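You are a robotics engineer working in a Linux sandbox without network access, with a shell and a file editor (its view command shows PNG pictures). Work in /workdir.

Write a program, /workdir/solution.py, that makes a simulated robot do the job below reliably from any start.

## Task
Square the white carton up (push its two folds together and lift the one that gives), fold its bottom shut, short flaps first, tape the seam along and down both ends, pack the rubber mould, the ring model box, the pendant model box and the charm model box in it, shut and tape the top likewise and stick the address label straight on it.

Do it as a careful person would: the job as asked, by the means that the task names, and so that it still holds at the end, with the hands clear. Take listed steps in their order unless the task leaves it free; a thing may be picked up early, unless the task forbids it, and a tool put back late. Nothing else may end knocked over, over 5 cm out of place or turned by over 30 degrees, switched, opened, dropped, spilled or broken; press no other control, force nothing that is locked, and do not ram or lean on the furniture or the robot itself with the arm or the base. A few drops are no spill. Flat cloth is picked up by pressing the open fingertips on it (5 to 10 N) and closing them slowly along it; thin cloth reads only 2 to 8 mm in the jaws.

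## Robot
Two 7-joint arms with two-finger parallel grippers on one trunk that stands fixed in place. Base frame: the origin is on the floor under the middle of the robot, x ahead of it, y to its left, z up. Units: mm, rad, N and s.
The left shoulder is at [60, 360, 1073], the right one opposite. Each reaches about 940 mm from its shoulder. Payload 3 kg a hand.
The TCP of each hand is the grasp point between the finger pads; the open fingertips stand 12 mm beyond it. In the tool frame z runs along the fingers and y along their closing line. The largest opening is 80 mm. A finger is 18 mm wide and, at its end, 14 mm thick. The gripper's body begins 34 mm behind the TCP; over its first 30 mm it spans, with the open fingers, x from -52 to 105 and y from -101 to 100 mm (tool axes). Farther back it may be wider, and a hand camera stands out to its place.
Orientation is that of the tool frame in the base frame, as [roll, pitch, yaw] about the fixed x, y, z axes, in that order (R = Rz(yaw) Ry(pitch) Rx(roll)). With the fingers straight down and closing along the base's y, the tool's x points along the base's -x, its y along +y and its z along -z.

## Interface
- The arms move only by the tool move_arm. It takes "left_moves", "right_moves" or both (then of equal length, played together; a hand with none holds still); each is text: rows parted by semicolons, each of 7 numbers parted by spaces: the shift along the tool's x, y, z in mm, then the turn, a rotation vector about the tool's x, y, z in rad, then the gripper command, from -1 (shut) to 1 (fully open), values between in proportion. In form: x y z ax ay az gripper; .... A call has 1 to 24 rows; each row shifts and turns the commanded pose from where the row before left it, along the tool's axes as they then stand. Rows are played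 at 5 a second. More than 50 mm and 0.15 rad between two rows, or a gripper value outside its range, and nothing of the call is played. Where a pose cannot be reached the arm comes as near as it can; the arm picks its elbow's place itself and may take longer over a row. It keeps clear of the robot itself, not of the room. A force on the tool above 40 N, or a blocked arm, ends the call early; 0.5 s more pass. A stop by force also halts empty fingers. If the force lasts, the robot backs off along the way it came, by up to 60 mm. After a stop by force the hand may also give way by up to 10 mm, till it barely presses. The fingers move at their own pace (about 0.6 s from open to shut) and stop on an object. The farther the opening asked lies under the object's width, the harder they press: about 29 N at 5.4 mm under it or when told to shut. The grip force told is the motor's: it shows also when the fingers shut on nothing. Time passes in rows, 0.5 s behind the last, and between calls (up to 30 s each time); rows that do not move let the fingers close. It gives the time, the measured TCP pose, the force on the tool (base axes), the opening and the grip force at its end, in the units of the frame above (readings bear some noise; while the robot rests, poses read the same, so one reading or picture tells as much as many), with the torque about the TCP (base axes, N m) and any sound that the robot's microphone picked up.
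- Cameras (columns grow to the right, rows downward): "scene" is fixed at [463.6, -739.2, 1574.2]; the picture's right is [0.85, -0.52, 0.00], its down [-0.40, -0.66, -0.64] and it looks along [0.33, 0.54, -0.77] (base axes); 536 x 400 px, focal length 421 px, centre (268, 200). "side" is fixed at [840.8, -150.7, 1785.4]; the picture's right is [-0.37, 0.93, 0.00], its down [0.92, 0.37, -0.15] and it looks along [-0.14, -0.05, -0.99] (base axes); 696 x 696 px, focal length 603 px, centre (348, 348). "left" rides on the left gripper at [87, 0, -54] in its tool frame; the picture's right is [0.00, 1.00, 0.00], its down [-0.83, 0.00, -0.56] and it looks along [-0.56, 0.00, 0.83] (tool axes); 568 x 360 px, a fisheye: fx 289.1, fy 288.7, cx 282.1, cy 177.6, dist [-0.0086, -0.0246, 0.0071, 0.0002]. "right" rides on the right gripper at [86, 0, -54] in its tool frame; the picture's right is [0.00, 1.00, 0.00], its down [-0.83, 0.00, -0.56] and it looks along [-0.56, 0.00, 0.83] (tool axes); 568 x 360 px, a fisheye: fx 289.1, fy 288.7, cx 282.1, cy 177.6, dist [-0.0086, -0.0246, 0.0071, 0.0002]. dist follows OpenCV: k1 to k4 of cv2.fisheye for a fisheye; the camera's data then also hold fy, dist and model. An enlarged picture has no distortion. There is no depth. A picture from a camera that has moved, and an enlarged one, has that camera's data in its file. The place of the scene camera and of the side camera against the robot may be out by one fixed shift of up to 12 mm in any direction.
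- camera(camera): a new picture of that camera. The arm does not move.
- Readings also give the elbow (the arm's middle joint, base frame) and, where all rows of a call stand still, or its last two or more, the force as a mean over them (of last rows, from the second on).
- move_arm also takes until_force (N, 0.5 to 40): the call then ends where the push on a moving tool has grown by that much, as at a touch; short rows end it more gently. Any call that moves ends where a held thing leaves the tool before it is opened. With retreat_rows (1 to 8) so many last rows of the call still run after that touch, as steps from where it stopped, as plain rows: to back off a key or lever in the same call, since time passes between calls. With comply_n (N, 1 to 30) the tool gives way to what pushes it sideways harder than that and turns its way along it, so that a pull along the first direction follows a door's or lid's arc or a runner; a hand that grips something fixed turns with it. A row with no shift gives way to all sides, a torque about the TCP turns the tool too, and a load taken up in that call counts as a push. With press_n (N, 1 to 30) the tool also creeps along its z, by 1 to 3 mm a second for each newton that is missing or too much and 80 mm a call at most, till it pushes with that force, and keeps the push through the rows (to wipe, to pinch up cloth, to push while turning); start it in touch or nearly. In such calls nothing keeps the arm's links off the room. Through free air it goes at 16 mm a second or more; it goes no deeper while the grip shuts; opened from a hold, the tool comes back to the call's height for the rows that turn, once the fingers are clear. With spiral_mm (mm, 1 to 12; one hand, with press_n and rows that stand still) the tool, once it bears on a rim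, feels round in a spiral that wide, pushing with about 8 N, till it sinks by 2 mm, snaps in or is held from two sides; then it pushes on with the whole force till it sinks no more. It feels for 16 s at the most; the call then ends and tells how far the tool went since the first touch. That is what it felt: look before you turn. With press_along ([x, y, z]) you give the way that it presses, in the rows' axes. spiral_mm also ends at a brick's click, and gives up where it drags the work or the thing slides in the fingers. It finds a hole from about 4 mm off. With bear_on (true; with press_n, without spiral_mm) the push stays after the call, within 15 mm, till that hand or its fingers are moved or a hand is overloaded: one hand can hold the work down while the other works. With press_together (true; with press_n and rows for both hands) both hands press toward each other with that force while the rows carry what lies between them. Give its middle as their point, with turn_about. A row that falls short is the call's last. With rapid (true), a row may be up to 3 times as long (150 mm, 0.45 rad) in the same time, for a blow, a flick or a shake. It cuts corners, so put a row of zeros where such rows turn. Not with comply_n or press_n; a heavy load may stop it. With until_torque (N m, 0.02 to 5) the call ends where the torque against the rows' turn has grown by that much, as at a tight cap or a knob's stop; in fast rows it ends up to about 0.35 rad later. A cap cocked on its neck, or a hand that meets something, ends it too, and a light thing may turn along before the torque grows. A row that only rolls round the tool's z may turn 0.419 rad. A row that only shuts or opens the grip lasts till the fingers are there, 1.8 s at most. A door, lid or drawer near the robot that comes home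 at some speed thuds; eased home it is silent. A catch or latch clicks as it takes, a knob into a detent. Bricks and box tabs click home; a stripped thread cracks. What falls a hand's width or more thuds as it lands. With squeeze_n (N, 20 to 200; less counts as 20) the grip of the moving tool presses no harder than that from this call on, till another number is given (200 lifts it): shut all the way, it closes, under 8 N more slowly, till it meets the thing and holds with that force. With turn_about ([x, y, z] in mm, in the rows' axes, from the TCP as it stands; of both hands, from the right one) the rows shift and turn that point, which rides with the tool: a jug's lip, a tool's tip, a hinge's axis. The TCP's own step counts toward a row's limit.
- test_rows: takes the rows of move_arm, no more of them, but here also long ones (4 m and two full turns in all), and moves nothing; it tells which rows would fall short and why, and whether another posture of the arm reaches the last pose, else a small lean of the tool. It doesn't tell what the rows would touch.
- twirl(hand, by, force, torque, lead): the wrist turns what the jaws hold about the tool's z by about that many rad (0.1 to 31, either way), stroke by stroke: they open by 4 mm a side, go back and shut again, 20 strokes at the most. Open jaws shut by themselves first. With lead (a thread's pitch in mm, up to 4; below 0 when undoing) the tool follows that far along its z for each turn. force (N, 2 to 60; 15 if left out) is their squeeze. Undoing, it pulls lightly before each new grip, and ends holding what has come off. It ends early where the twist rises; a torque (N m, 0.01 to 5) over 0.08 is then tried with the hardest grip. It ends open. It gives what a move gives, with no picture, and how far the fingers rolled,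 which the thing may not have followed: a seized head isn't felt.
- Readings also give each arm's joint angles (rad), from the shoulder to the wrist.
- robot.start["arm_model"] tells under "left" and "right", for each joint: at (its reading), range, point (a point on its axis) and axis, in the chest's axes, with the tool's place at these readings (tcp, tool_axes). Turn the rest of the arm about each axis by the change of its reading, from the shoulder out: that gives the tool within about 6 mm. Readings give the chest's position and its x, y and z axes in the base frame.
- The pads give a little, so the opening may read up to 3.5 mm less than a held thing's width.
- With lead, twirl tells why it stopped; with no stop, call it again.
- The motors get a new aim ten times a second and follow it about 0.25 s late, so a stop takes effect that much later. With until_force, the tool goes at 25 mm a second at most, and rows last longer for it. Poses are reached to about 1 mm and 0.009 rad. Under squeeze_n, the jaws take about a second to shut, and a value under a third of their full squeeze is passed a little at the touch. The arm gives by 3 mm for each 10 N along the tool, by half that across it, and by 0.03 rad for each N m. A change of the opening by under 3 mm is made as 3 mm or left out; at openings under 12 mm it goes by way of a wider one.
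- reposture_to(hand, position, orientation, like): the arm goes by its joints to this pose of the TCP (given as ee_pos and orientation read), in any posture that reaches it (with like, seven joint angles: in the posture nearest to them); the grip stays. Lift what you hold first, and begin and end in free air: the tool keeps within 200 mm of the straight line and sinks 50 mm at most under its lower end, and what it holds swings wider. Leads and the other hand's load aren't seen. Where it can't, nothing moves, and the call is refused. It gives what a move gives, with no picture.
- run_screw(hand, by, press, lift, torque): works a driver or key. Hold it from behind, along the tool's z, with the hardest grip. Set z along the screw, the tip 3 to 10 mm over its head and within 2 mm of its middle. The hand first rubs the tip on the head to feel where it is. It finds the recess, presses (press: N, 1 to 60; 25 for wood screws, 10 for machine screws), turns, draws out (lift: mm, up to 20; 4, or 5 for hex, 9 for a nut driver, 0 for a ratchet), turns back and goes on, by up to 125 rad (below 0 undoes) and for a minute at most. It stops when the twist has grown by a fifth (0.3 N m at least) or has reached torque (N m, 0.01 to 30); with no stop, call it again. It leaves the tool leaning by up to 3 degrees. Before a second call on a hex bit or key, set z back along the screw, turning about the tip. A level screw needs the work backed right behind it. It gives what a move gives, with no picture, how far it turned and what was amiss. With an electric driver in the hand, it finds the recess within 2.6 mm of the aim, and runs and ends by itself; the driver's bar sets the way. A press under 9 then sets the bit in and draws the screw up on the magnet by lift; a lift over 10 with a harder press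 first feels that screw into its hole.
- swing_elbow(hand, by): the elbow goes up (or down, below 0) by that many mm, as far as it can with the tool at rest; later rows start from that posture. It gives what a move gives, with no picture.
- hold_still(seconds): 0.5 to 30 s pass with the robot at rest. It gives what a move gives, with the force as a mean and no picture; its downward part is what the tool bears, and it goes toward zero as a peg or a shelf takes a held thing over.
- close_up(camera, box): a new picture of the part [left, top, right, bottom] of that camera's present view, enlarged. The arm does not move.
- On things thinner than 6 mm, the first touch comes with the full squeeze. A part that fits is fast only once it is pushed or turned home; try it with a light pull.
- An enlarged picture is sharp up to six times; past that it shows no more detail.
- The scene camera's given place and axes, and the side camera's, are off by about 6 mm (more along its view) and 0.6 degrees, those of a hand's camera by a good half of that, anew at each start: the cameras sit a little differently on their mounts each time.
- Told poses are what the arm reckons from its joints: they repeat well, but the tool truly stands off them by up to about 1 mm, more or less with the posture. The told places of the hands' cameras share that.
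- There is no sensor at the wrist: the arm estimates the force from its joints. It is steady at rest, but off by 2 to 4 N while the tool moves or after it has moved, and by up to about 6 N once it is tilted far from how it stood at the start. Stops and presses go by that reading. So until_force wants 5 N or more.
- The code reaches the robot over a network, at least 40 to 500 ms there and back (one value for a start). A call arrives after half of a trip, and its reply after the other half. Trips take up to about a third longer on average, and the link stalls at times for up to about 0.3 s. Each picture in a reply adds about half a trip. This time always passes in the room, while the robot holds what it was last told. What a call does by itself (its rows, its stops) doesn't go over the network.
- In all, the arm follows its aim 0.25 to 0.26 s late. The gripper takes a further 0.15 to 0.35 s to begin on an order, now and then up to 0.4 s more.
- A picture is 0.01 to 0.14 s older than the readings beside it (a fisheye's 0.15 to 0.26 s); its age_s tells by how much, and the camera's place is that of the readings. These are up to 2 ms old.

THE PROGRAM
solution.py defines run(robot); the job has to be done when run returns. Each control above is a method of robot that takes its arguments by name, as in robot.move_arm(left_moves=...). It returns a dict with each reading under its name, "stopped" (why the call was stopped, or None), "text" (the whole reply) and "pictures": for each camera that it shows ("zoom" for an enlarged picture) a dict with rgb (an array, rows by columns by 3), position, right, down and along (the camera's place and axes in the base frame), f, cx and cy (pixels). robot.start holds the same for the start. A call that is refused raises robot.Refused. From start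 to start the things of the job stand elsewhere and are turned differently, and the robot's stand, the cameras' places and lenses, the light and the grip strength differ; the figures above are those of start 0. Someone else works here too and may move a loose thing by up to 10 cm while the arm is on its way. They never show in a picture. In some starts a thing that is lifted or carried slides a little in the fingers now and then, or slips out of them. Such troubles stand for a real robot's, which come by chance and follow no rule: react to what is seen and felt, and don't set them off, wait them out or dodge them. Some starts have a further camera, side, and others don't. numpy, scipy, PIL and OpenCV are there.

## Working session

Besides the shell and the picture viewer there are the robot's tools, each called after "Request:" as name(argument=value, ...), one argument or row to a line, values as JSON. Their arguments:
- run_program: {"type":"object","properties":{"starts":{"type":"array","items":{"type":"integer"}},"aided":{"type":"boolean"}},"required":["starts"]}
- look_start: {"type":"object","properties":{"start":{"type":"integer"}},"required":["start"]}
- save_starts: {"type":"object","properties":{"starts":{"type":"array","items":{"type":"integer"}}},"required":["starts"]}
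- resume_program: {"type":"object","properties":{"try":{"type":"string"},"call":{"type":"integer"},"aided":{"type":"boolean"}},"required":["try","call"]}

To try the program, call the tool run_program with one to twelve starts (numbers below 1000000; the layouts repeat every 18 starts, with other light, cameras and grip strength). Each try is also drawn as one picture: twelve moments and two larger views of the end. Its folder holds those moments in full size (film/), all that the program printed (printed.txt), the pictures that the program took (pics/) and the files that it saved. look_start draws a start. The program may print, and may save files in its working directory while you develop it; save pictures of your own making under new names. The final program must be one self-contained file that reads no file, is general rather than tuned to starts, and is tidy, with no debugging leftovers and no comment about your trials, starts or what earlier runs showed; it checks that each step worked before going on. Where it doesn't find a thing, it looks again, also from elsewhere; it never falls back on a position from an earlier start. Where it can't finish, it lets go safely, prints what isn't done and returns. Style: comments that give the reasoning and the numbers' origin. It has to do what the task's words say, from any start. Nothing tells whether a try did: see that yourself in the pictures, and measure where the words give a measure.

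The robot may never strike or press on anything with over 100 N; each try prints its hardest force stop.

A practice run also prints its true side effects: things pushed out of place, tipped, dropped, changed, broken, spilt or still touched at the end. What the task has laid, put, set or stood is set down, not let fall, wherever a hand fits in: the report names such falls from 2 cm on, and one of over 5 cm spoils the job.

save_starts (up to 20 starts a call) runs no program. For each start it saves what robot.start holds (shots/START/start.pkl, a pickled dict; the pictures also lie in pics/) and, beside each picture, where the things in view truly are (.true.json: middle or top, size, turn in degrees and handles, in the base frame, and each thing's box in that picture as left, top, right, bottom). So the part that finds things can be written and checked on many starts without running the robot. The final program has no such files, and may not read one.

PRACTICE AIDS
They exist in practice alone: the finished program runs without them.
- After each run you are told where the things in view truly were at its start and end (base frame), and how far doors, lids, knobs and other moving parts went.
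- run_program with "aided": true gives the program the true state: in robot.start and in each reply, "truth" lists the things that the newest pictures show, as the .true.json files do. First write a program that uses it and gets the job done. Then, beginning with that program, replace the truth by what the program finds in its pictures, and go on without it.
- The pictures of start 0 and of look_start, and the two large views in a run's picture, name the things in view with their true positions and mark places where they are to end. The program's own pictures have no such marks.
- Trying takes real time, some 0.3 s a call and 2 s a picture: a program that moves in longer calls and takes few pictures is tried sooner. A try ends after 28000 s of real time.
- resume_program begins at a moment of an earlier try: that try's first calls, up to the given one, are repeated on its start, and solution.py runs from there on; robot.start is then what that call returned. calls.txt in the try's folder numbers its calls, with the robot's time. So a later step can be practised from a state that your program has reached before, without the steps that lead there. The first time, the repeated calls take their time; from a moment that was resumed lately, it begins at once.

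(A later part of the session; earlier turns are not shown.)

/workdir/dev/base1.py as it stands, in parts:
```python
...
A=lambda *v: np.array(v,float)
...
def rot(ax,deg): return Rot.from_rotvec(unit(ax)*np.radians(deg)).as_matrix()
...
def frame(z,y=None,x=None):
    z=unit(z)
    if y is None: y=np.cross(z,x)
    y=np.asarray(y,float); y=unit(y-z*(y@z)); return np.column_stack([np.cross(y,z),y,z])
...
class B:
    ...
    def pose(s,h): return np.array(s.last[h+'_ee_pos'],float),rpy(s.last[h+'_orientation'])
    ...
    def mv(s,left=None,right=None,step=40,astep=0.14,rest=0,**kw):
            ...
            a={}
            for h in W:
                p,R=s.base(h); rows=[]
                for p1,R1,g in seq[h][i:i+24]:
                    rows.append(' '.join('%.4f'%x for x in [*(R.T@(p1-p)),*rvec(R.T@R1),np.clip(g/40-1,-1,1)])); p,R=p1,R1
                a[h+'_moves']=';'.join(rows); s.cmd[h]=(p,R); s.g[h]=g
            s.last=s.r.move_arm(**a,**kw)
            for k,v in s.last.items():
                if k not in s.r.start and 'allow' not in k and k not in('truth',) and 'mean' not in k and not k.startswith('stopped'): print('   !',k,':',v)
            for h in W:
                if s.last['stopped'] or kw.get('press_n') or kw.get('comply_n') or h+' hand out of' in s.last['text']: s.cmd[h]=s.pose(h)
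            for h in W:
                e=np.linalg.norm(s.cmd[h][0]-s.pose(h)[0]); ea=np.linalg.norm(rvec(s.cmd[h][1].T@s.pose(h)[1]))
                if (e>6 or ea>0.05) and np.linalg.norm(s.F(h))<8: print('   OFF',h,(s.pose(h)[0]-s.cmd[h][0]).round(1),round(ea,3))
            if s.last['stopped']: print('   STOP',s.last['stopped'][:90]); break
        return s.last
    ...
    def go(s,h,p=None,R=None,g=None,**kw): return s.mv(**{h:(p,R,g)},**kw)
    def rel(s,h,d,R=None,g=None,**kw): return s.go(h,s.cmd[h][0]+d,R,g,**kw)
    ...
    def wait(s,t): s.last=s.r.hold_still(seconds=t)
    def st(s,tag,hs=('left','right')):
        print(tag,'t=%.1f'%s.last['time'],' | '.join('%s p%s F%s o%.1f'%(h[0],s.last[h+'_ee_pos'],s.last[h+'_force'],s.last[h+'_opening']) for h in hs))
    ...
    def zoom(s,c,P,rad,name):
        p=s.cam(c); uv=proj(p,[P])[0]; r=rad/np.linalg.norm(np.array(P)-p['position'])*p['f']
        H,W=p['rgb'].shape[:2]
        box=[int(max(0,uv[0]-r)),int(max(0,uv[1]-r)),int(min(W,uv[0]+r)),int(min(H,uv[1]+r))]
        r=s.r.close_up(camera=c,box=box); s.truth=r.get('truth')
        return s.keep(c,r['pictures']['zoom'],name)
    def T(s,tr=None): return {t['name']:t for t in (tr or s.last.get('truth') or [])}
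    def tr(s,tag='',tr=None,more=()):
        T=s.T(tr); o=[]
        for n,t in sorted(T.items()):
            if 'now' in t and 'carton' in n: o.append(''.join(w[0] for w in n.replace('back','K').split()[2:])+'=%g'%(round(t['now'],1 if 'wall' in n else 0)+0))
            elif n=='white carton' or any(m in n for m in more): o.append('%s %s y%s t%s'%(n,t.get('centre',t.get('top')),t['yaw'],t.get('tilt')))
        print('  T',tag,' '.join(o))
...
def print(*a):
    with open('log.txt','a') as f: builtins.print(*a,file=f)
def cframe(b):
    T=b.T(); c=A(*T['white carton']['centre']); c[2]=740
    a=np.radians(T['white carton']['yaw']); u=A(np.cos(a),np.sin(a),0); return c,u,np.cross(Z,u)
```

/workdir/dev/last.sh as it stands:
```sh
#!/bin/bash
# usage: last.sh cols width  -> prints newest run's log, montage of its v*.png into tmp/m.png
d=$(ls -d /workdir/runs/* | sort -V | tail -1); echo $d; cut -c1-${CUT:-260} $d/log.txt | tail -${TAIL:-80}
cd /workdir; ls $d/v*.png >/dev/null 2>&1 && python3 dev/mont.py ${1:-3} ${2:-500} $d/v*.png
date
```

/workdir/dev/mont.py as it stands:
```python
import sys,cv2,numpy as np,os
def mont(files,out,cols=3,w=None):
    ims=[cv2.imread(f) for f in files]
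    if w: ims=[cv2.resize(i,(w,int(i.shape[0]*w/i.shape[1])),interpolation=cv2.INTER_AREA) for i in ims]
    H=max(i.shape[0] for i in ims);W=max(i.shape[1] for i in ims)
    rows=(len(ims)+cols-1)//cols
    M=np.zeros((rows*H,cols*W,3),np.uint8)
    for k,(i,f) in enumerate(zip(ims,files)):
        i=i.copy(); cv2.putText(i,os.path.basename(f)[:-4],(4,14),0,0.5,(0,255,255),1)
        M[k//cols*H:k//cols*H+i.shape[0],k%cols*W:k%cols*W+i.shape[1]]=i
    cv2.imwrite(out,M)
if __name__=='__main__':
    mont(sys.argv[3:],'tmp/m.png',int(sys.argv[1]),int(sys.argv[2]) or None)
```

```bash
cd /workdir; CUT=150 dev/last.sh 4 536
```

```text
/workdir/runs/009_start13
   STOP stopped in row 9 (right hand): the force on the tool changed by as much as was asked; the 
sq t=9.0 l p[555.2, 7.9, 752.8] F[3.0, 20.9, 4.3] o50.0 | r p[513.8, -366.8, 758.6] F[-3.2, -21.8, 0.0] o50.0
  T  white carton [544.0, -105.0, 743.0] y-96.0 t1 Kbf=0 Kw=178 fbf=0 lbf=0 ltf=0 lw=2 rbf=0 rtf=0 rw=2
   ! stops so far : 1, the hardest at 40 N
   STOP stopped in row 20 (right hand): the force on the tool passed its limit at 40 N (the readin
40 t=14.0 l p[557.3, 14.5, 753.0] F[2.6, 3.3, 0.4] o50.0 | r p[517.4, -348.0, 850.0] F[-0.7, -4.2, 0.4] o50.0
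  T  white carton [545.0, -96.0, 769.0] y-96.0 t15 Kw=178 fbf=0 ftf=0 lbf=0 ltf=0 lw=2 rbf=0 rtf=0 rw=2
   ! stops so far : 1, the hardest at 40 N
rel t=17.1 l p[557.1, 13.5, 753.1] F[1.3, -0.9, 1.3] o50.0 | r p[512.5, -371.6, 799.8] F[0.5, 1.0, 0.6] o50.0
  T  white carton [544.0, -101.0, 742.0] y-96.0 t0 Kw=178 fbf=0 ftf=0 lbf=0 ltf=0 lw=2 rbf=0 rtf=0 rw=2
  T wait white carton [544.0, -101.0, 742.0] y-96.0 t0 Kw=178 fbf=0 ftf=0 lbf=0 ltf=0 lw=2 rbf=0 rtf=0 rw=2
   ! stops so far : 1, the hardest at 40 N
45 t=26.4 l p[557.1, 13.5, 753.0] F[0.6, -0.1, 1.1] o50.0 | r p[517.7, -325.9, 854.5] F[0.0, 0.8, 0.1] o50.0
  T  white carton [544.0, -101.0, 742.0] y-96.0 t0 Kw=178 fbf=0 ftf=0 lbf=0 ltf=0 lw=2 rbf=0 rtf=0 rw=2
   ! stops so far : 1, the hardest at 40 N
(50, 55, 60) t=28.2 l p[557.1, 13.5, 753.1] F[0.6, 0.0, 0.7] o50.0 | r p[519.9, -310.9, 878.6] F[0.2, 0.2, 0.1] o50.0
  T  white carton [544.0, -101.0, 742.0] y-96.0 t0 Kw=178 fbf=0 ftf=0 lbf=0 ltf=0 lw=2 rbf=0 rtf=0 rw=2
   ! stops so far : 1, the hardest at 40 N
(65, 70, 75) t=30.1 l p[557.1, 13.5, 753.0] F[0.5, 0.0, 0.8] o50.0 | r p[522.0, -289.6, 893.1] F[1.3, 0.3, 0.1] o50.0
  T  white carton [544.0, -101.0, 742.0] y-96.0 t0 Kbf=0 Kw=178 fbf=0 ftf=0 lbf=0 ltf=0 lw=2 rbf=0 rw=2
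   ! stops so far : 1, the hardest at 40 N
(80, 85, 90) t=31.9 l p[557.1, 13.5, 753.0] F[0.5, -0.1, 1.0] o50.0 | r p[524.8, -263.7, 897.9] F[-1.3, 0.0, 0.3] o50.0
  T  white carton [544.0, -101.0, 742.0] y-96.0 t0 Kbf=0 Ktf=0 Kw=178 fbf=0 ftf=0 lbf=0 ltf=0 lw=2 rw=2
   ! stops so far : 1, the hardest at 40 N
rel t=35.2 l p[557.1, 13.5, 753.0] F[1.2, -0.3, 1.2] o50.0 | r p[516.9, -332.8, 898.7] F[-0.5, 1.2, 1.0] o50.0
  T  white carton [544.0, -101.0, 742.0] y-96.0 t0 Kw=178 fbf=0 ftf=0 lbf=0 ltf=0 lw=2 rbf=0 rtf=0 rw=2
  T wait white carton [544.0, -101.0, 742.0] y-96.0 t0 Kw=178 fbf=0 ftf=0 lbf=0 ltf=0 lw=2 rbf=0 rtf=0 rw=2
  T wait white carton [544.0, -101.0, 742.0] y-96.0 t0 Kw=178 fbf=0 ftf=0 lbf=0 ltf=0 lw=2 rbf=0 rtf=0 rw=2
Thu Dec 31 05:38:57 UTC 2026
```

View /workdir/tmp/m.png

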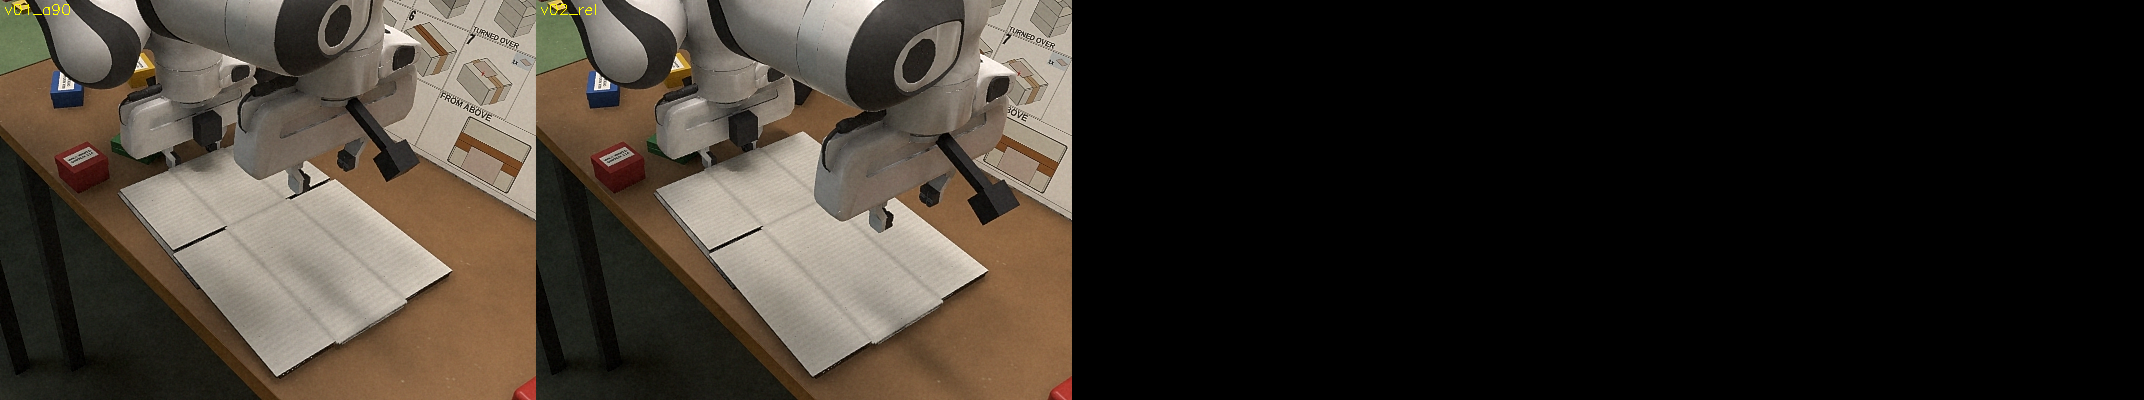

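```bash
cd /workdir; sed -i "s/not k.startswith('stopped')/not k.startswith('stop')/" dev/base1.py; cat > dev/e1.py <<'EOF'
def run(robot):
    b=B(robot)
    c,u,v=cframe(b)
    RL=frame(-Z,x=-u); RR=rot(v,-15)@frame(-Z,x=u); print(RR[:,2]@u)
    pl=c-u*(105+3+9); pr=c+u*(255+3+9)
    b.mv(left=(pl+100*Z,RL,50),right=(pr+100*Z+10*u,RR,50))
    b.mv(left=(pl+13.5*Z,),right=(pr+15*Z+10*u,))
    b.rel('right',-40*u,until_force=6,step=3)
    p0=b.cmd['right'][0]; l0=b.cmd['left'][0]
    def arc(a,pre=0): 
        a=np.radians(a); return p0+150*(np.cos(a)*u+np.sin(a)*Z)-(150+pre)*u-5*Z
    b.mv(left=[(l0+3*u,)],right=[(arc(2,3),),(arc(8,3),)],step=3,rest=2); b.st('sq'); b.tr()
    for k in range(5,16,2):
        b.mv(left=(l0+k*u,),right=(arc(8,k),),step=2,rest=2); b.st('sq'); b.tr()
        if b.T()['white carton left wall']['now']>4: break
    else: return
    b.mv(right=[(arc(a,p),) for a,p in((12,k-2),(16,6-k),(20,4-k),(25,4-k),(30,4-k),(35,4-k),(40,4-k))],step=6); b.st('40'); b.tr()
    p0=p0+u*k
    b.mv(right=[(arc(40,-4),),(arc(30,-8),),(arc(20,-8),)],step=6); b.st('rel'); b.tr()
    b.wait(5); b.tr('wait')
    b.mv(right=[(arc(30,-5),),(arc(35,3),)]+[(arc(a,3),) for a in (40,45)],step=6); b.st('45'); b.tr()
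    def sh(a): return 43-48/np.tan(np.radians(a))
    for aa in((50,55,60),(65,70,75),(80,85,90)):
        b.mv(right=[(arc(a,3-sh(a)),) for a in aa],step=6); b.st(str(aa)); b.tr()
    b.zoom('scene',c+60*u+50*Z,250,'a90')
    b.rel('right',70*u,step=6); b.st('rel'); b.tr()
    b.wait(5); b.tr('wait')
    b.wait(10); b.tr('wait')
    b.zoom('scene',c+60*u+50*Z,250,'rel')
EOF
cat dev/base1.py dev/e1.py > solution.py
```

```text
(no output)
```

Request:
run_program(
  starts=[13],
  aided=true,
)

```text
start 13: the program ran to its end; ended at 56 s after 19 calls; force stops 0; side effects: none; picture: runs/010_start13/film.png
truly, at the start (base frame, mm): white carton middle [541.0, -111.0, 742.0], turned -96.0 degrees; rubber mould middle [510.0, 80.0, 750.0], turned 19.0 degrees; white carton inside top [500.0, -107.0, 818.0], turned -96.0 degrees; ring model box middle [417.0, 76.0, 758.0], turned 2.0 degrees; pendant model box middle [506.0, 281.0, 755.0], turned 59.0 degrees; charm model box middle [623.0, 258.0, 755.0], turned -105.0 degrees; address label middle [719.0, 113.0, 815.0], turned -61.0 degrees; white carton left wall middle [544.0, -81.0, 748.0], turned to 2.0 degrees (shut 90.0, open 0.0); white carton back wall middle [526.0, -261.0, 751.0], turned to 178.0 degrees (shut 90.0, open 0.0); white carton front top flap middle [627.0, -120.0, 742.0], turned to 0.0 degrees (shut 90.0, open 0.0); white carton left top flap middle [626.0, -90.0, 748.0], turned to 0.0 degrees (shut 90.0, open 0.0); white carton back top flap middle [612.0, -269.0, 751.0], turned to 0.0 degrees (shut 90.0, open 0.0); white carton front bottom flap middle [456.0, -103.0, 742.0], turned to 0.0 degrees (shut 90.0, open 0.0); white carton left bottom flap middle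 [462.0, -73.0, 748.0], turned to 0.0 degrees (shut 90.0, open 0.0); white carton back bottom flap middle [440.0, -252.0, 751.0], turned to 0.0 degrees (shut 90.0, open 0.0); white carton right wall middle [523.0, -291.0, 744.0], turned to 2.0 degrees (shut 90.0, open 0.0)
truly, at the end (base frame, mm): white carton middle [542.0, -117.0, 742.0], turned -96.0 degrees; rubber mould middle [510.0, 80.0, 750.0], turned 19.0 degrees; white carton inside top [500.0, -112.0, 819.0], turned -96.0 degrees; ring model box middle [417.0, 76.0, 758.0], turned 2.0 degrees; pendant model box middle [506.0, 281.0, 755.0], turned 59.0 degrees; charm model box middle [623.0, 258.0, 755.0], turned -105.0 degrees; address label middle [719.0, 113.0, 815.0], turned -61.0 degrees; white carton left wall middle [545.0, -85.0, 759.0], turned to 10.0 degrees (shut 90.0, open 0.0); white carton left bottom flap middle [463.0, -77.0, 759.0], turned to -0.0 degrees (shut 90.0, open 0.0); white carton left top flap middle [627.0, -94.0, 759.0], turned to -0.0 degrees (shut 90.0, open 0.0); white carton front bottom flap middle [456.0, -108.0, 742.0], turned to 0.0 degrees (shut 90.0, open 0.0); white carton front top flap middle [628.0, -126.0, 742.0], turned to -0.0 degrees (shut 90.0, open 0.0); white carton back wall middle [527.0, -264.0, 772.0], turned to 170.0 degrees (shut 90.0, open 0.0); white carton right wall middle [523.0, -295.0, 755.0], turned to 10.0 degrees (shut 90.0, open 0.0); white carton back bottom flap middle [441.0, -255.0, 772.0], turned to -0.0 degrees (shut 90.0, open 0.0); white carton right bottom flap middle [441.0, -286.0, 755.0], turned to -0.0 degrees (shut 90.0, open 0.0)
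truly, parts that move: white carton left wall turns from 90 (shut) to 0 (open) degrees: 2 at the start, 2 to 40.3 on the way, 10 at the end; white carton back wall turns from 90 (shut) to 0 (open) degrees: 178 at the start, 139.7 to 178 on the way, 170 at the end; white carton front top flap turns from 90 (shut) to 0 (open) degrees: 0 at the start, 0 to 0 on the way, -0 at the end; white carton left top flap turns from 90 (shut) to 0 (open) degrees: 0 at the start, 0 to 0 on the way, -0 at the end; white carton back top flap turns from 90 (shut) to 0 (open) degrees: 0 at the start, 0 to 0 on the way, -0 at the end; white carton front bottom flap turns from 90 (shut) to 0 (open) degrees: 0 at the start, 0 to 0 on the way, 0 at the end; white carton left bottom flap turns from 90 (shut) to 0 (open) degrees: 0 at the start, 0 to 0 on the way, -0 at the end; white carton back bottom flap turns from 90 (shut) to 0 (open) degrees: 0 at the start, 0 to 0 on the way, -0 at the end
```

```bash
cd /workdir; CUT=150 dev/last.sh 2 536
```

```text
/workdir/runs/010_start13
0.2588190451025207
   STOP stopped in row 9 (right hand): the force on the tool changed by as much as was asked; the 
sq t=9.3 l p[554.3, 7.0, 753.9] F[2.2, 6.6, 2.5] o50.0 | r p[513.5, -367.0, 769.9] F[-0.6, -6.9, 0.1] o49.8
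  T  white carton [543.0, -106.0, 746.0] y-96.0 t2 Kbf=0 Kw=178 fbf=0 lbf=0 ltf=0 lw=2 rbf=0 rtf=0 rw=2
sq t=10.8 l p[554.4, 7.3, 753.9] F[2.2, 11.5, 3.8] o50.0 | r p[513.8, -366.5, 769.6] F[-0.8, -11.7, 0.6] o50.0
  T  white carton [543.0, -106.0, 746.0] y-96.0 t2 Kbf=0 Kw=178 fbf=0 lbf=0 ltf=0 lw=2 rbf=0 rtf=0 rw=2
sq t=12.3 l p[554.9, 6.9, 754.1] F[2.1, 14.9, 4.1] o50.0 | r p[513.9, -366.6, 770.0] F[-0.5, -14.5, 0.6] o50.0
  T  white carton [544.0, -106.0, 746.0] y-96.0 t2 Kbf=0 Kw=178 fbf=0 lbf=0 ltf=0 lw=2 rbf=0 rtf=0 rw=2
sq t=13.7 l p[554.9, 6.8, 754.0] F[3.5, 18.3, 4.3] o50.0 | r p[513.6, -366.0, 770.3] F[-1.1, -19.5, 1.4] o50.0
  T  white carton [544.0, -106.0, 742.0] y-96.0 t0 Kbf=0 Kw=172.1 fbf=0 lbf=0 ltf=0 lw=7.9 rbf=0 rtf=0 rw=7.9
40 t=18.2 l p[553.3, 0.7, 753.5] F[1.8, 8.1, 1.2] o50.0 | r p[516.8, -340.7, 847.1] F[-0.3, -5.1, 1.8] o50.0
  T  white carton [542.0, -114.0, 742.0] y-96.0 t0 Kbf=0 Kw=139.7 fbf=0 lbf=0 ltf=0 lw=40.3 rbf=0 rtf=0 rw=40.3
rel t=21.3 l p[552.6, -2.2, 753.9] F[0.4, 1.5, 0.0] o50.0 | r p[512.7, -376.1, 801.1] F[0.7, 0.6, 0.6] o50.0
  T  white carton [542.0, -117.0, 742.0] y-96.0 t0 Kbf=0 Kw=170 fbf=0 lbf=0 ltf=0 lw=10 rbf=0 rtf=0 rw=10
  T wait white carton [542.0, -117.0, 742.0] y-96.0 t0 Kbf=0 Kw=170 fbf=0 lbf=0 ltf=0 lw=10 rbf=0 rtf=0 rw=10
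45 t=30.6 l p[552.7, -2.2, 753.9] F[0.6, 0.7, 1.2] o50.0 | r p[517.6, -329.9, 856.1] F[0.7, 0.5, 0.0] o50.0
  T  white carton [542.0, -117.0, 742.0] y-96.0 t0 Kbf=0 Ktf=0 Kw=170 lbf=0 ltf=0 lw=10 rbf=0 rtf=0 rw=10
(50, 55, 60) t=32.5 l p[552.6, -2.2, 753.9] F[0.3, 0.3, 1.2] o50.0 | r p[519.6, -314.3, 879.7] F[-0.9, 0.3, -0.2] o50.0
  T  white carton [542.0, -117.0, 742.0] y-96.0 t0 Kbf=0 Ktf=0 Kw=170 fbf=0 ftf=0 lbf=0 ltf=0 lw=10 rw=10
(65, 70, 75) t=34.4 l p[552.7, -2.2, 753.8] F[0.4, 0.5, 1.2] o50.0 | r p[521.5, -293.2, 894.5] F[-0.5, 0.4, 0.9] o50.0
  T  white carton [542.0, -117.0, 742.0] y-96.0 t0 Kbf=0 Ktf=0 Kw=170 fbf=0 ftf=0 lbf=0 ltf=0 lw=10 rw=10
(80, 85, 90) t=36.2 l p[552.6, -2.2, 753.9] F[0.4, 0.4, 1.1] o50.0 | r p[524.3, -268.0, 899.7] F[-0.9, -0.3, 1.2] o50.0
  T  white carton [542.0, -117.0, 742.0] y-96.0 t0 Kbf=0 Ktf=0 Kw=170 fbf=0 ftf=0 lbf=0 ltf=0 lw=10 rw=10
rel t=39.4 l p[552.7, -2.1, 753.8] F[0.4, 0.3, 1.0] o50.0 | r p[517.5, -337.0, 899.8] F[0.3, 0.7, 1.3] o50.0
  T  white carton [542.0, -117.0, 742.0] y-96.0 t0 Kbf=0 Kw=170 fbf=0 ftf=0 lbf=0 ltf=0 lw=10 rbf=0 rw=10
  T wait white carton [542.0, -117.0, 742.0] y-96.0 t0 Kbf=0 Kw=170 fbf=0 ftf=0 lbf=0 ltf=0 lw=10 rbf=0 rw=10
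  T wait white carton [542.0, -117.0, 742.0] y-96.0 t0 Kbf=0 Kw=170 fbf=0 ftf=0 lbf=0 ltf=0 lw=10 rbf=0 rw=10
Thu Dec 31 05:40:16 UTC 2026
```

```bash
cd /workdir; cat runs/010_start13/calls.txt | head -9; cat > dev/e1.py <<'EOF'
def run(robot):
    b=B(robot)
    c,u,v=cframe(b)
    p0=b.cmd['right'][0]-150*(np.cos(0.703)*u+np.sin(0.703)*Z)
    def arc(a,pre=0): 
        a=np.radians(a); return p0+150*(np.cos(a)*u+np.sin(a)*Z)-pre*u
    def sh(a): return max(0,43-48/np.tan(np.radians(a)))
    for aa in((45,50,55,60),(65,70,75),(80,85,90)):
        b.mv(right=[(arc(a,-6-sh(a)),) for a in aa],step=6,rest=3); b.st(str(aa)); b.tr()
    b.zoom('scene',c+60*u+50*Z,250,'a90')
    for a in (80,70,60,50,40):
        b.go('right',arc(a,-6-sh(90)),step=6,rest=3); b.st('rel%d'%a); b.tr()
    b.rel('right',70*u,step=6); b.st('rel'); b.tr()
    b.wait(10); b.tr('wait')
    b.zoom('scene',c+60*u+50*Z,250,'rel')
EOF
cat dev/base1.py dev/e1.py > solution.py
```

```text
1 3.0 s move_arm
2 4.3 s move_arm
3 6.7 s move_arm
4 9.3 s move_arm
5 10.8 s move_arm
6 12.3 s move_arm
7 13.7 s move_arm
8 18.2 s move_arm
9 21.3 s move_arm
```

Request:
resume_program(
  try="010_start13",
  call=8,
  aided=true,
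)

```text
start 13: the program ran to its end; ended at 52 s after 13 calls; force stops 0; side effects: none; picture: runs/011_start13/film.png
truly, at the start (base frame, mm): white carton middle [541.0, -111.0, 742.0], turned -96.0 degrees; rubber mould middle [510.0, 80.0, 750.0], turned 19.0 degrees; white carton inside top [500.0, -107.0, 818.0], turned -96.0 degrees; ring model box middle [417.0, 76.0, 758.0], turned 2.0 degrees; pendant model box middle [506.0, 281.0, 755.0], turned 59.0 degrees; charm model box middle [623.0, 258.0, 755.0], turned -105.0 degrees; address label middle [719.0, 113.0, 815.0], turned -61.0 degrees; white carton left wall middle [544.0, -81.0, 748.0], turned to 2.0 degrees (shut 90.0, open 0.0); white carton back wall middle [526.0, -261.0, 751.0], turned to 178.0 degrees (shut 90.0, open 0.0); white carton front top flap middle [627.0, -120.0, 742.0], turned to 0.0 degrees (shut 90.0, open 0.0); white carton left top flap middle [626.0, -90.0, 748.0], turned to 0.0 degrees (shut 90.0, open 0.0); white carton back top flap middle [612.0, -269.0, 751.0], turned to 0.0 degrees (shut 90.0, open 0.0); white carton front bottom flap middle [456.0, -103.0, 742.0], turned to 0.0 degrees (shut 90.0, open 0.0); white carton left bottom flap middle [462.0, -73.0, 748.0], turned to 0.0 degrees (shut 90.0, open 0.0); white carton back bottom flap middle [440.0, -252.0, 751.0], turned to 0.0 degrees (shut 90.0, open 0.0); white carton right wall middle [523.0, -291.0, 744.0], turned to 2.0 degrees (shut 90.0, open 0.0)
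truly, at the end (base frame, mm): white carton middle [541.0, -131.0, 742.0], turned -96.0 degrees; rubber mould middle [510.0, 80.0, 750.0], turned 19.0 degrees; white carton inside top [499.0, -126.0, 818.0], turned -96.0 degrees; ring model box middle [417.0, 76.0, 758.0], turned 2.0 degrees; pendant model box middle [506.0, 281.0, 755.0], turned 59.0 degrees; charm model box middle [623.0, 258.0, 755.0], turned -105.0 degrees; address label middle [719.0, 113.0, 815.0], turned -61.0 degrees; white carton left wall middle [545.0, -88.0, 786.0], turned to 32.4 degrees (shut 90.0, open 0.0); white carton left bottom flap middle [463.0, -80.0, 786.0], turned to -0.0 degrees (shut 90.0, open 0.0); white carton left top flap middle [627.0, -97.0, 786.0], turned to -0.0 degrees (shut 90.0, open 0.0); white carton front bottom flap middle [455.0, -122.0, 742.0], turned to 0.0 degrees (shut 90.0, open 0.0); white carton front top flap middle [627.0, -140.0, 742.0], turned to -0.0 degrees (shut 90.0, open 0.0); white carton right wall middle [523.0, -299.0, 782.0], turned to 32.4 degrees (shut 90.0, open 0.0); white carton right bottom flap middle [441.0, -291.0, 782.0], turned to -0.0 degrees (shut 90.0, open 0.0); white carton right top flap middle [605.0, -308.0, 782.0], turned to -0.0 degrees (shut 90.0, open 0.0); white carton back wall middle [528.0, -257.0, 826.0], turned to 147.6 degrees (shut 90.0, open 0.0)
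truly, parts that move: white carton left wall turns from 90 (shut) to 0 (open) degrees: 2 at the start, 2 to 87.8 on the way, 32.4 at the end; white carton back wall turns from 90 (shut) to 0 (open) degrees: 178 at the start, 92.2 to 178 on the way, 147.6 at the end; white carton front top flap turns from 90 (shut) to 0 (open) degrees: 0 at the start, 0 to 0 on the way, -0 at the end; white carton left top flap turns from 90 (shut) to 0 (open) degrees: 0 at the start, 0 to 0 on the way, -0 at the end; white carton back top flap turns from 90 (shut) to 0 (open) degrees: 0 at the start, 0 to 0 on the way, 0 at the end; white carton front bottom flap turns from 90 (shut) to 0 (open) degrees: 0 at the start, 0 to 0 on the way, 0 at the end; white carton left bottom flap turns from 90 (shut) to 0 (open) degrees: 0 at the start, 0 to 0 on the way, -0 at the end; white carton back bottom flap turns from 90 (shut) to 0 (open) degrees: 0 at the start, 0 to 0 on the way, 0 at the end
```

```bash
cd /workdir; CUT=150 dev/last.sh 2 536
```

```text
/workdir/runs/011_start13
(45, 50, 55, 60) t=21.1 l p[553.0, 0.1, 753.9] F[1.7, 7.1, 3.2] o50.0 | r p[518.8, -322.3, 878.9] F[-0.8, -5.5, -0.2] o50.0
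  T  white carton [542.0, -116.0, 747.0] y-96.0 t3 Kbf=0 Kw=131.8 fbf=0 lbf=0 ltf=0 lw=48.2 rbf=0 rtf=0 rw=48.2
(65, 70, 75) t=23.5 l p[555.3, 4.3, 757.9] F[-0.9, 17.9, 11.2] o50.0 | r p[520.8, -303.8, 894.0] F[-0.7, -13.9, 2.6] o50.0
  T  white carton [543.0, -118.0, 748.0] y-96.0 t3 Kbf=0 Ktf=0 Kw=122.3 lbf=0 ltf=0 lw=57.7 rbf=0 rtf=0 rw=57.7
(80, 85, 90) t=26.0 l p[554.6, 0.9, 756.4] F[2.6, 11.4, 6.5] o50.0 | r p[524.4, -274.8, 901.2] F[0.1, -4.9, 6.7] o50.0
  T  white carton [539.0, -155.0, 742.0] y-96.0 t0 Kbf=0 Ktf=0 Kw=92.2 lbf=0 ltf=0 lw=87.8 rbf=0 rtf=0 rw=87.8
rel80 t=28.6 l p[552.6, -2.1, 754.0] F[2.9, 0.6, 1.3] o50.0 | r p[521.7, -298.8, 896.5] F[-0.3, 0.2, 1.0] o50.0
  T  white carton [539.0, -149.0, 743.0] y-96.0 t0 Kbf=0 Ktf=0 Kw=104 lbf=0 ltf=0 lw=76 rbf=0 rtf=0 rw=76
rel70 t=30.9 l p[552.6, -2.2, 753.9] F[2.9, -0.6, 1.0] o50.0 | r p[518.6, -323.5, 890.1] F[1.2, 1.3, 0.7] o50.0
  T  white carton [541.0, -131.0, 742.0] y-96.0 t0 Kbf=0 Ktf=0 Kw=147.6 lbf=0 ltf=0 lw=32.4 rbf=0 rtf=0 rw=32.4
rel60 t=33.2 l p[552.6, -2.2, 753.9] F[2.4, -0.6, 1.6] o50.0 | r p[516.4, -347.3, 879.0] F[-0.3, 1.3, 0.7] o50.0
  T  white carton [541.0, -131.0, 742.0] y-96.0 t0 Kbf=0 Ktf=0 Kw=147.6 lbf=0 ltf=0 lw=32.4 rbf=0 rtf=0 rw=32.4
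rel50 t=35.4 l p[552.6, -2.2, 753.9] F[2.3, -0.6, 1.6] o50.0 | r p[513.8, -368.4, 864.4] F[-0.5, 1.5, 0.9] o50.0
  T  white carton [541.0, -131.0, 742.0] y-96.0 t0 Kbf=0 Ktf=0 Kw=147.6 lbf=0 ltf=0 lw=32.4 rbf=0 rtf=0 rw=32.4
rel40 t=37.7 l p[552.6, -2.2, 753.9] F[1.8, -0.4, 2.4] o50.0 | r p[512.3, -387.1, 845.9] F[-0.4, 1.2, 1.2] o50.0
  T  white carton [541.0, -131.0, 742.0] y-96.0 t0 Kw=147.6 fbf=0 ftf=0 lbf=0 ltf=0 lw=32.4 rbf=0 rtf=0 rw=32.4
rel t=40.7 l p[552.6, -2.2, 753.9] F[1.9, -0.2, 2.5] o50.0 | r p[504.3, -456.3, 846.0] F[0.5, 1.2, 1.0] o50.0
  T  white carton [541.0, -131.0, 742.0] y-96.0 t0 Kw=147.6 fbf=0 ftf=0 lbf=0 ltf=0 lw=32.4 rbf=0 rtf=0 rw=32.4
  T wait white carton [541.0, -131.0, 742.0] y-96.0 t0 Kw=147.6 fbf=0 ftf=0 lbf=0 ltf=0 lw=32.4 rbf=0 rtf=0 rw=32.4
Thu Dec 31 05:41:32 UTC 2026
```

View /workdir/tmp/m.png

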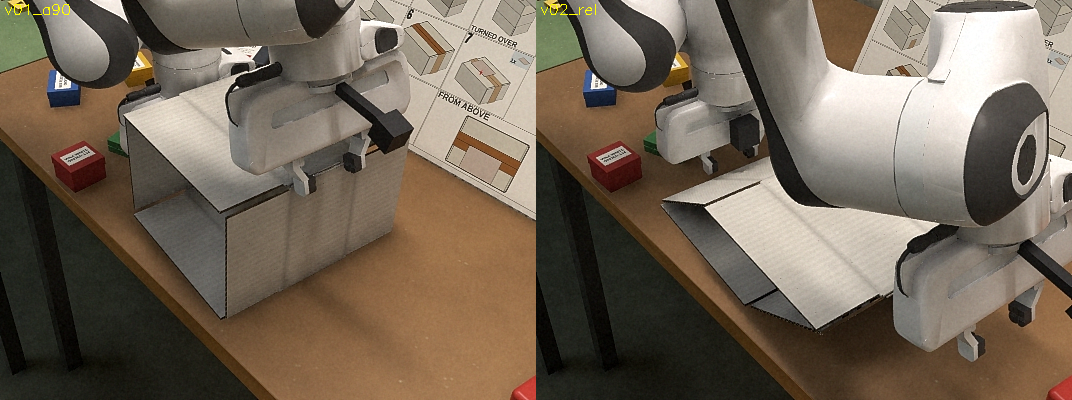

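```bash
cd /workdir; cat runs/011_start13/calls.txt | head -12; cat > dev/e1.py <<'EOF'
def run(robot):
    b=B(robot)
    c,u,v=cframe(b)
    p0=b.cmd['right'][0]-150*(np.cos(0.703)*u+np.sin(0.703)*Z)
    def arc(a,pre=0): 
        a=np.radians(a); return p0+150*(np.cos(a)*u+np.sin(a)*Z)-pre*u
    def sh(a): return max(0,43-48/np.tan(np.radians(a)))
    for aa in((45,50,55,60),(65,70,75),(80,85,90)):
        b.mv(right=[(arc(a,-6-sh(a)),) for a in aa],step=6,rest=3); b.st(str(aa)); b.tr()
    b.wait(30);b.st('w'); b.tr()
    for a in (80,70,60,50,40):
        b.go('right',arc(a,-6-sh(90)-10),step=4,rest=3); b.st('rel%d'%a); b.tr()
    b.rel('right',70*u,step=6); b.st('rel'); b.tr()
EOF
cat dev/base1.py dev/e1.py > solution.py
```

```text
1 3.0 s move_arm
2 4.3 s move_arm
3 6.7 s move_arm
4 9.3 s move_arm
5 10.8 s move_arm
6 12.3 s move_arm
7 13.7 s move_arm
8 18.2 s move_arm
9 21.1 s move_arm
10 23.5 s move_arm
11 26.0 s move_arm
12 26.1 s camera
```

Request:
resume_program(
  try="010_start13",
  call=8,
  aided=true,
)

```text
start 13: the program ran to its end; ended at 74 s after 10 calls; force stops 0; side effects: none; picture: runs/012_start13/film.png
truly, at the start (base frame, mm): white carton middle [541.0, -111.0, 742.0], turned -96.0 degrees; rubber mould middle [510.0, 80.0, 750.0], turned 19.0 degrees; white carton inside top [500.0, -107.0, 818.0], turned -96.0 degrees; ring model box middle [417.0, 76.0, 758.0], turned 2.0 degrees; pendant model box middle [506.0, 281.0, 755.0], turned 59.0 degrees; charm model box middle [623.0, 258.0, 755.0], turned -105.0 degrees; address label middle [719.0, 113.0, 815.0], turned -61.0 degrees; white carton left wall middle [544.0, -81.0, 748.0], turned to 2.0 degrees (shut 90.0, open 0.0); white carton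 back wall middle [526.0, -261.0, 751.0], turned to 178.0 degrees (shut 90.0, open 0.0); white carton front top flap middle [627.0, -120.0, 742.0], turned to 0.0 degrees (shut 90.0, open 0.0); white carton left top flap middle [626.0, -90.0, 748.0], turned to 0.0 degrees (shut 90.0, open 0.0); white carton back top flap middle [612.0, -269.0, 751.0], turned to 0.0 degrees (shut 90.0, open 0.0); white carton front bottom flap middle [456.0, -103.0, 742.0], turned to 0.0 degrees (shut 90.0, open 0.0); white carton left bottom flap middle [462.0, -73.0, 748.0], turned to 0.0 degrees (shut 90.0, open 0.0); white carton back bottom flap middle [440.0, -252.0, 751.0], turned to 0.0 degrees (shut 90.0, open 0.0); white carton right wall middle [523.0, -291.0, 744.0], turned to 2.0 degrees (shut 90.0, open 0.0)
truly, at the end (base frame, mm): white carton middle [540.0, -136.0, 742.0], turned -96.0 degrees; rubber mould middle [510.0, 80.0, 750.0], turned 19.0 degrees; white carton inside top [498.0, -132.0, 818.0], turned -96.0 degrees; ring model box middle [417.0, 76.0, 758.0], turned 2.0 degrees; pendant model box middle [506.0, 281.0, 755.0], turned 59.0 degrees; charm model box middle [623.0, 258.0, 755.0], turned -105.0 degrees; address label middle [719.0, 113.0, 815.0], turned -61.0 degrees; white carton left wall middle [545.0, -88.0, 793.0], turned to 40.0 degrees (shut 90.0, open 0.0); white carton left bottom flap middle [463.0, -79.0, 793.0], turned to -0.0 degrees (shut 90.0, open 0.0); white carton left top flap middle [627.0, -96.0, 793.0], turned to -0.0 degrees (shut 90.0, open 0.0); white carton front bottom flap middle [454.0, -127.0, 742.0], turned to 0.0 degrees (shut 90.0, open 0.0); white carton front top flap middle [626.0, -145.0, 742.0], turned to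 0.0 degrees (shut 90.0, open 0.0); white carton right wall middle [523.0, -299.0, 790.0], turned to 40.0 degrees (shut 90.0, open 0.0); white carton right bottom flap middle [441.0, -290.0, 790.0], turned to -0.0 degrees (shut 90.0, open 0.0); white carton back wall middle [528.0, -250.0, 842.0], turned to 140.0 degrees (shut 90.0, open 0.0); red tape gun middle [680.0, -521.0, 769.0], turned -9.0 degrees
truly, parts that move: white carton left wall turns from 90 (shut) to 0 (open) degrees: 2 at the start, 2 to 88.5 on the way, 40 at the end; white carton back wall turns from 90 (shut) to 0 (open) degrees: 178 at the start, 91.5 to 178 on the way, 140 at the end; white carton front top flap turns from 90 (shut) to 0 (open) degrees: 0 at the start, 0 to 0 on the way, 0 at the end; white carton left top flap turns from 90 (shut) to 0 (open) degrees: 0 at the start, 0 to 0 on the way, -0 at the end; white carton back top flap turns from 90 (shut) to 0 (open) degrees: 0 at the start, 0 to 0 on the way, 0 at the end; white carton front bottom flap turns from 90 (shut) to 0 (open) degrees: 0 at the start, 0 to 0 on the way, 0 at the end; white carton left bottom flap turns from 90 (shut) to 0 (open) degrees: 0 at the start, 0 to 0 on the way, -0 at the end; white carton back bottom flap turns from 90 (shut) to 0 (open) degrees: 0 at the start, 0 to 0 on the way, 0 at the end
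```

```bash
cd /workdir; CUT=150 dev/last.sh 2 536 | grep -v "t="
```

```text
/workdir/runs/012_start13
  T  white carton [542.0, -116.0, 747.0] y-96.0 t3 Kbf=0 Kw=131.8 fbf=0 lbf=0 ltf=0 lw=48.2 rbf=0 rtf=0 rw=48.2
  T  white carton [543.0, -118.0, 748.0] y-96.0 t3 Kbf=0 Ktf=0 Kw=122.3 lbf=0 ltf=0 lw=57.7 rbf=0 rtf=0 rw=57.7
  T  white carton [539.0, -155.0, 742.0] y-96.0 t0 Kbf=0 Ktf=0 Kw=92.2 lbf=0 ltf=0 lw=87.8 rbf=0 rtf=0 rw=87.8
  T  white carton [539.0, -156.0, 742.0] y-96.0 t0 Kbf=0 Ktf=0 Kw=91.5 lbf=0 ltf=0 lw=88.5 rbf=0 rtf=0 rw=88.5
  T  white carton [540.0, -141.0, 744.0] y-96.0 t2 Kbf=0 Ktf=0 Kw=112.5 lbf=0 ltf=0 lw=67.5 rbf=0 rtf=0 rw=67.5
  T  white carton [540.0, -136.0, 742.0] y-96.0 t0 Kbf=0 Ktf=0 Kw=140 lbf=0 ltf=0 lw=40 rbf=0 rtf=0 rw=40
  T  white carton [540.0, -136.0, 742.0] y-96.0 t0 Kbf=0 Ktf=0 Kw=140 lbf=0 ltf=0 lw=40 rbf=0 rtf=0 rw=40
  T  white carton [540.0, -136.0, 742.0] y-96.0 t0 Kbf=0 Ktf=0 Kw=140 lbf=0 ltf=0 lw=40 rbf=0 rtf=0 rw=40
  T  white carton [540.0, -136.0, 742.0] y-96.0 t0 Kw=140 fbf=0 ftf=0 lbf=0 ltf=0 lw=40 rbf=0 rtf=0 rw=40
  T  white carton [540.0, -136.0, 742.0] y-96.0 t0 Kw=140 fbf=0 ftf=0 lbf=0 ltf=0 lw=40 rbf=0 rtf=0 rw=40
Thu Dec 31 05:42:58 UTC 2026
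```

```bash
cd /workdir; cat > dev/e1.py <<'EOF'
def run(robot):
    b=B(robot)
    c,u,v=cframe(b)
    b.st('0')
    b.rel('left',-25*u,step=4); b.st('l off'); b.tr()
    b.cmd['left']=b.pose('left')
    c,u,v=cframe(b)
    b.rel('left',190*Z-10*u)
    RL=frame(-Z+0.5*u,x=-v)
    b.go('left',c-40*u+195*Z+20*v,RL,0)
    b.rel('left',-50*Z,until_force=6,step=4); b.rel('left',-4*Z); b.st('l on top'); b.tr()
    b.rel('right',40*u+30*Z,step=8); b.st('r off'); b.tr()
    b.cmd['right']=b.pose('right')
    b.zoom('scene',c+50*Z,250,'held')
    c,u,v=cframe(b)
    T=b.T(); h=A(*T['white carton right bottom flap']['pivot']); print(h)
    def P(a,r=55,off=12):
        a=np.radians(a); d=-v*np.cos(a)-u*np.sin(a); n=u*np.cos(a)-v*np.sin(a); return h+r*d+off*n
    def R(a): 
        a=np.radians(a); n=u*np.cos(a)-v*np.sin(a); return frame(-n-0.0*Z,x=Z)
    b.go('right',P(0,55,60)+100*Z,rot(u,0)@frame(-Z,x=-v),0)
    b.go('right',P(0,55,60)+40*Z,frame(-Z-u,x=-v),0)
    def R(a): 
        a=np.radians(a); n=u*np.cos(a)-v*np.sin(a); return frame(-n-0.7*Z,x=np.cross(n,Z))
    b.go('right',P(0,55,40)+20*Z,R(20)); b.st('pre'); print(b.last['right_joint angles'])
    for am in (45,70,85):
        b.mv(right=[(P(a,55,17)+20*Z,R(max(a,20))) for a in range(0,am+1,5)],step=8,rest=3); b.st('fold%d'%am); b.tr()
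        b.zoom('scene',c+50*Z,250,'f')
        b.mv(right=[(P(a,55,25)+20*Z,R(max(a,20))) for a in range(am,-1,-5)],step=8,rest=3); b.tr('rel')
    b.zoom('scene',c+50*Z,250,'rel')
EOF
cat dev/base1.py dev/e1.py > solution.py
```

```text
(no output)
```

Request:
resume_program(
  try="011_start13",
  call=11,
  aided=true,
)

```text
start 13: the program crashed; ended at 40 s after 8 calls; force stops 0; side effects: none; picture: runs/013_start13/film.png
truly, at the start (base frame, mm): white carton middle [541.0, -111.0, 742.0], turned -96.0 degrees; rubber mould middle [510.0, 80.0, 750.0], turned 19.0 degrees; white carton inside top [500.0, -107.0, 818.0], turned -96.0 degrees; ring model box middle [417.0, 76.0, 758.0], turned 2.0 degrees; pendant model box middle [506.0, 281.0, 755.0], turned 59.0 degrees; charm model box middle [623.0, 258.0, 755.0], turned -105.0 degrees; address label middle [719.0, 113.0, 815.0], turned -61.0 degrees; white carton left wall middle [544.0, -81.0, 748.0], turned to 2.0 degrees (shut 90.0, open 0.0); white carton back wall middle [526.0, -261.0, 751.0], turned to 178.0 degrees (shut 90.0, open 0.0); white carton front top flap middle [627.0, -120.0, 742.0], turned to 0.0 degrees (shut 90.0, open 0.0); white carton left top flap middle [626.0, -90.0, 748.0], turned to 0.0 degrees (shut 90.0, open 0.0); white carton back top flap middle [612.0, -269.0, 751.0], turned to 0.0 degrees (shut 90.0, open 0.0); white carton front bottom flap middle [456.0, -103.0, 742.0], turned to 0.0 degrees (shut 90.0, open 0.0); white carton left bottom flap middle [462.0, -73.0, 748.0], turned to 0.0 degrees (shut 90.0, open 0.0); white carton back bottom flap middle [440.0, -252.0, 751.0], turned to 0.0 degrees (shut 90.0, open 0.0); white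 carton right wall middle [523.0, -291.0, 744.0], turned to 2.0 degrees (shut 90.0, open 0.0)
truly, at the end (base frame, mm): white carton middle [546.0, -78.0, 742.0], turned -96.0 degrees; rubber mould middle [510.0, 80.0, 750.0], turned 19.0 degrees; white carton inside top [504.0, -73.0, 819.0], turned -96.0 degrees; ring model box middle [417.0, 76.0, 758.0], turned 2.0 degrees; pendant model box middle [506.0, 281.0, 755.0], turned 59.0 degrees; charm model box middle [623.0, 258.0, 755.0], turned -105.0 degrees; address label middle [719.0, 113.0, 815.0], turned -61.0 degrees; white carton left wall middle [550.0, -35.0, 785.0], turned to 32.3 degrees (shut 90.0, open 0.0); white carton left top flap middle [632.0, -44.0, 785.0], turned to -0.0 degrees (shut 90.0, open 0.0); white carton back wall middle [532.0, -204.0, 826.0], turned to 147.7 degrees (shut 90.0, open 0.0); white carton left bottom flap middle [468.0, -27.0, 785.0], turned to -0.0 degrees (shut 90.0, open 0.0); white carton back top flap middle [618.0, -213.0, 826.0], turned to 0.0 degrees (shut 90.0, open 0.0); white carton front top flap middle [631.0, -87.0, 742.0], turned to -0.0 degrees (shut 90.0, open 0.0); white carton right wall middle [527.0, -246.0, 782.0], turned to 32.3 degrees (shut 90.0, open 0.0); white carton back bottom flap middle [446.0, -195.0, 826.0], turned to 0.0 degrees (shut 90.0, open 0.0); white carton front bottom flap middle [460.0, -69.0, 742.0], turned to 0.0 degrees (shut 90.0, open 0.0)
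truly, parts that move: white carton left wall turns from 90 (shut) to 0 (open) degrees: 2 at the start, 2 to 87.8 on the way, 32.3 at the end; white carton back wall turns from 90 (shut) to 0 (open) degrees: 178 at the start, 92.2 to 178 on the way, 147.7 at the end; white carton front top flap turns from 90 (shut) to 0 (open) degrees: 0 at the start, 0 to 0 on the way, -0 at the end; white carton left top flap turns from 90 (shut) to 0 (open) degrees: 0 at the start, 0 to 0 on the way, -0 at the end; white carton back top flap turns from 90 (shut) to 0 (open) degrees: 0 at the start, 0 to 0 on the way, 0 at the end; white carton front bottom flap turns from 90 (shut) to 0 (open) degrees: 0 at the start, 0 to 0 on the way, 0 at the end; white carton left bottom flap turns from 90 (shut) to 0 (open) degrees: 0 at the start, 0 to 0 on the way, -0 at the end; white carton back bottom flap turns from 90 (shut) to 0 (open) degrees: 0 at the start, 0 to 0 on the way, 0 at the end
Traceback (most recent call last):
  File "solution.py", line 129, in run
    T=b.T(); h=A(*T['white carton right bottom flap']['pivot']); print(h)
                  ~^^^^^^^^^^^^^^^^^^^^^^^^^^^^^^^^^^
KeyError: 'white carton right bottom flap'
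```

```bash
cd /workdir; CUT=170 dev/last.sh 3 450
```

```text
/workdir/runs/013_start13
0 t=26.0 l p[554.6, 1.1, 756.4] F[2.6, 11.4, 6.5] o50.0 | r p[524.3, -274.9, 901.4] F[0.1, -4.9, 6.7] o50.0
l off t=28.0 l p[555.7, 23.3, 755.0] F[2.4, 0.2, 0.5] o50.0 | r p[523.6, -272.9, 899.4] F[0.1, -1.2, 1.6] o50.0
  T  white carton [541.0, -123.0, 744.0] y-96.0 t1 Kbf=0 Ktf=0 Kw=104.6 lbf=0 ltf=0 lw=75.4 rbf=0 rtf=0 rw=75.4
l on top t=37.0 l p[565.2, -86.3, 880.6] F[1.8, 1.3, 3.4] o0.0 | r p[523.6, -272.6, 899.4] F[0.8, 1.1, 0.9] o50.0
  T  white carton [546.0, -78.0, 742.0] y-96.0 t0 Kbf=0 Ktf=0 Kw=147.7 lbf=0 ltf=0 lw=32.3 rbf=0 rtf=0 rw=32.3
r off t=39.0 l p[564.9, -86.2, 880.7] F[0.8, -0.8, 3.3] o0.0 | r p[519.5, -312.0, 930.0] F[0.0, 2.2, 0.7] o50.0
  T  white carton [546.0, -78.0, 742.0] y-96.0 t0 Kbf=0 Ktf=0 Kw=147.7 fbf=0 ftf=0 lbf=0 ltf=0 lw=32.3 rw=32.3
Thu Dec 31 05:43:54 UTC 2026
```

View /workdir/tmp/m.png

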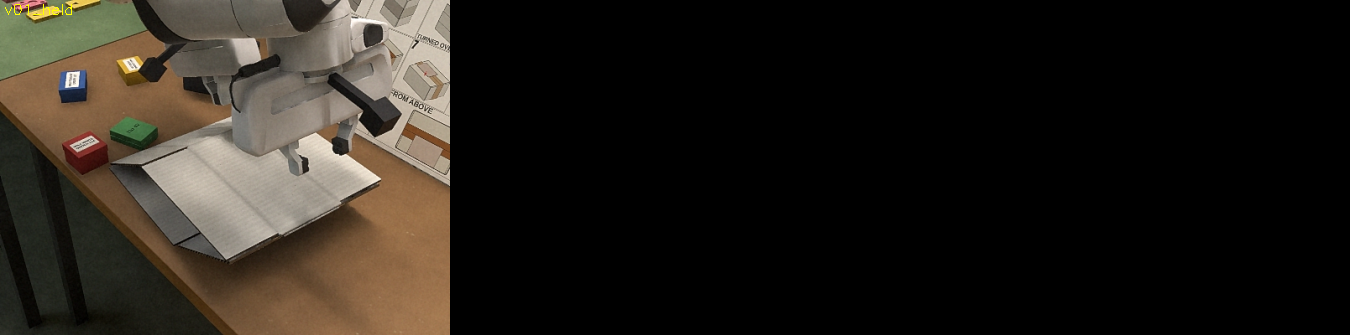

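```bash
cd /workdir; cat > dev/e1.py <<'EOF'
def ang(b):
    T=b.T()
    for n in('left','right'):
        if f'white carton {n} wall' in T: return T[f'white carton {n} wall']['now']
    return 180-T['white carton back wall']['now']
def run(robot):
    b=B(robot)
    c,u,v=cframe(b)
    R=b.cmd['right'][1]
    b.rel('right',8*u)
    b.rel('right',R[:,2]*30,step=3); b.st('down'); b.tr()
    b.rel('right',-8*u-2*Z,step=3); b.st('down'); b.tr()
    b.zoom('scene',c+50*Z,250,'held')
    b.rel('left',-25*u,step=4); b.st('l off'); b.tr()
    b.rel('left',150*Z-150*u)
    a0=ang(b); p0=b.cmd['right'][0]
    def arc(a):
        f=lambda a:150*(np.cos(np.radians(a))*u+np.sin(np.radians(a))*Z)
        return p0+f(a)-f(a0)
    a=90
    for am in (100,110,120,130,140):
        b.mv(right=[(arc(x),) for x in range(a,am+1,5)],step=5,rest=3); b.st('a%d'%am,['right']); b.tr(); a=am
    b.zoom('scene',c+50*Z,250,'over')
    for am in (120,100,90,80,70):
        b.mv(right=[(arc(x),) for x in range(a,am-1,-5)],step=5,rest=3); b.st('a%d'%am,['right']); b.tr(); a=am
    b.rel('right',10*Z+60*u,step=3); b.tr('free')
    b.zoom('scene',c+50*Z,250,'rel')
EOF
cat dev/base1.py dev/e1.py > solution.py
```

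```text
(no output)
```

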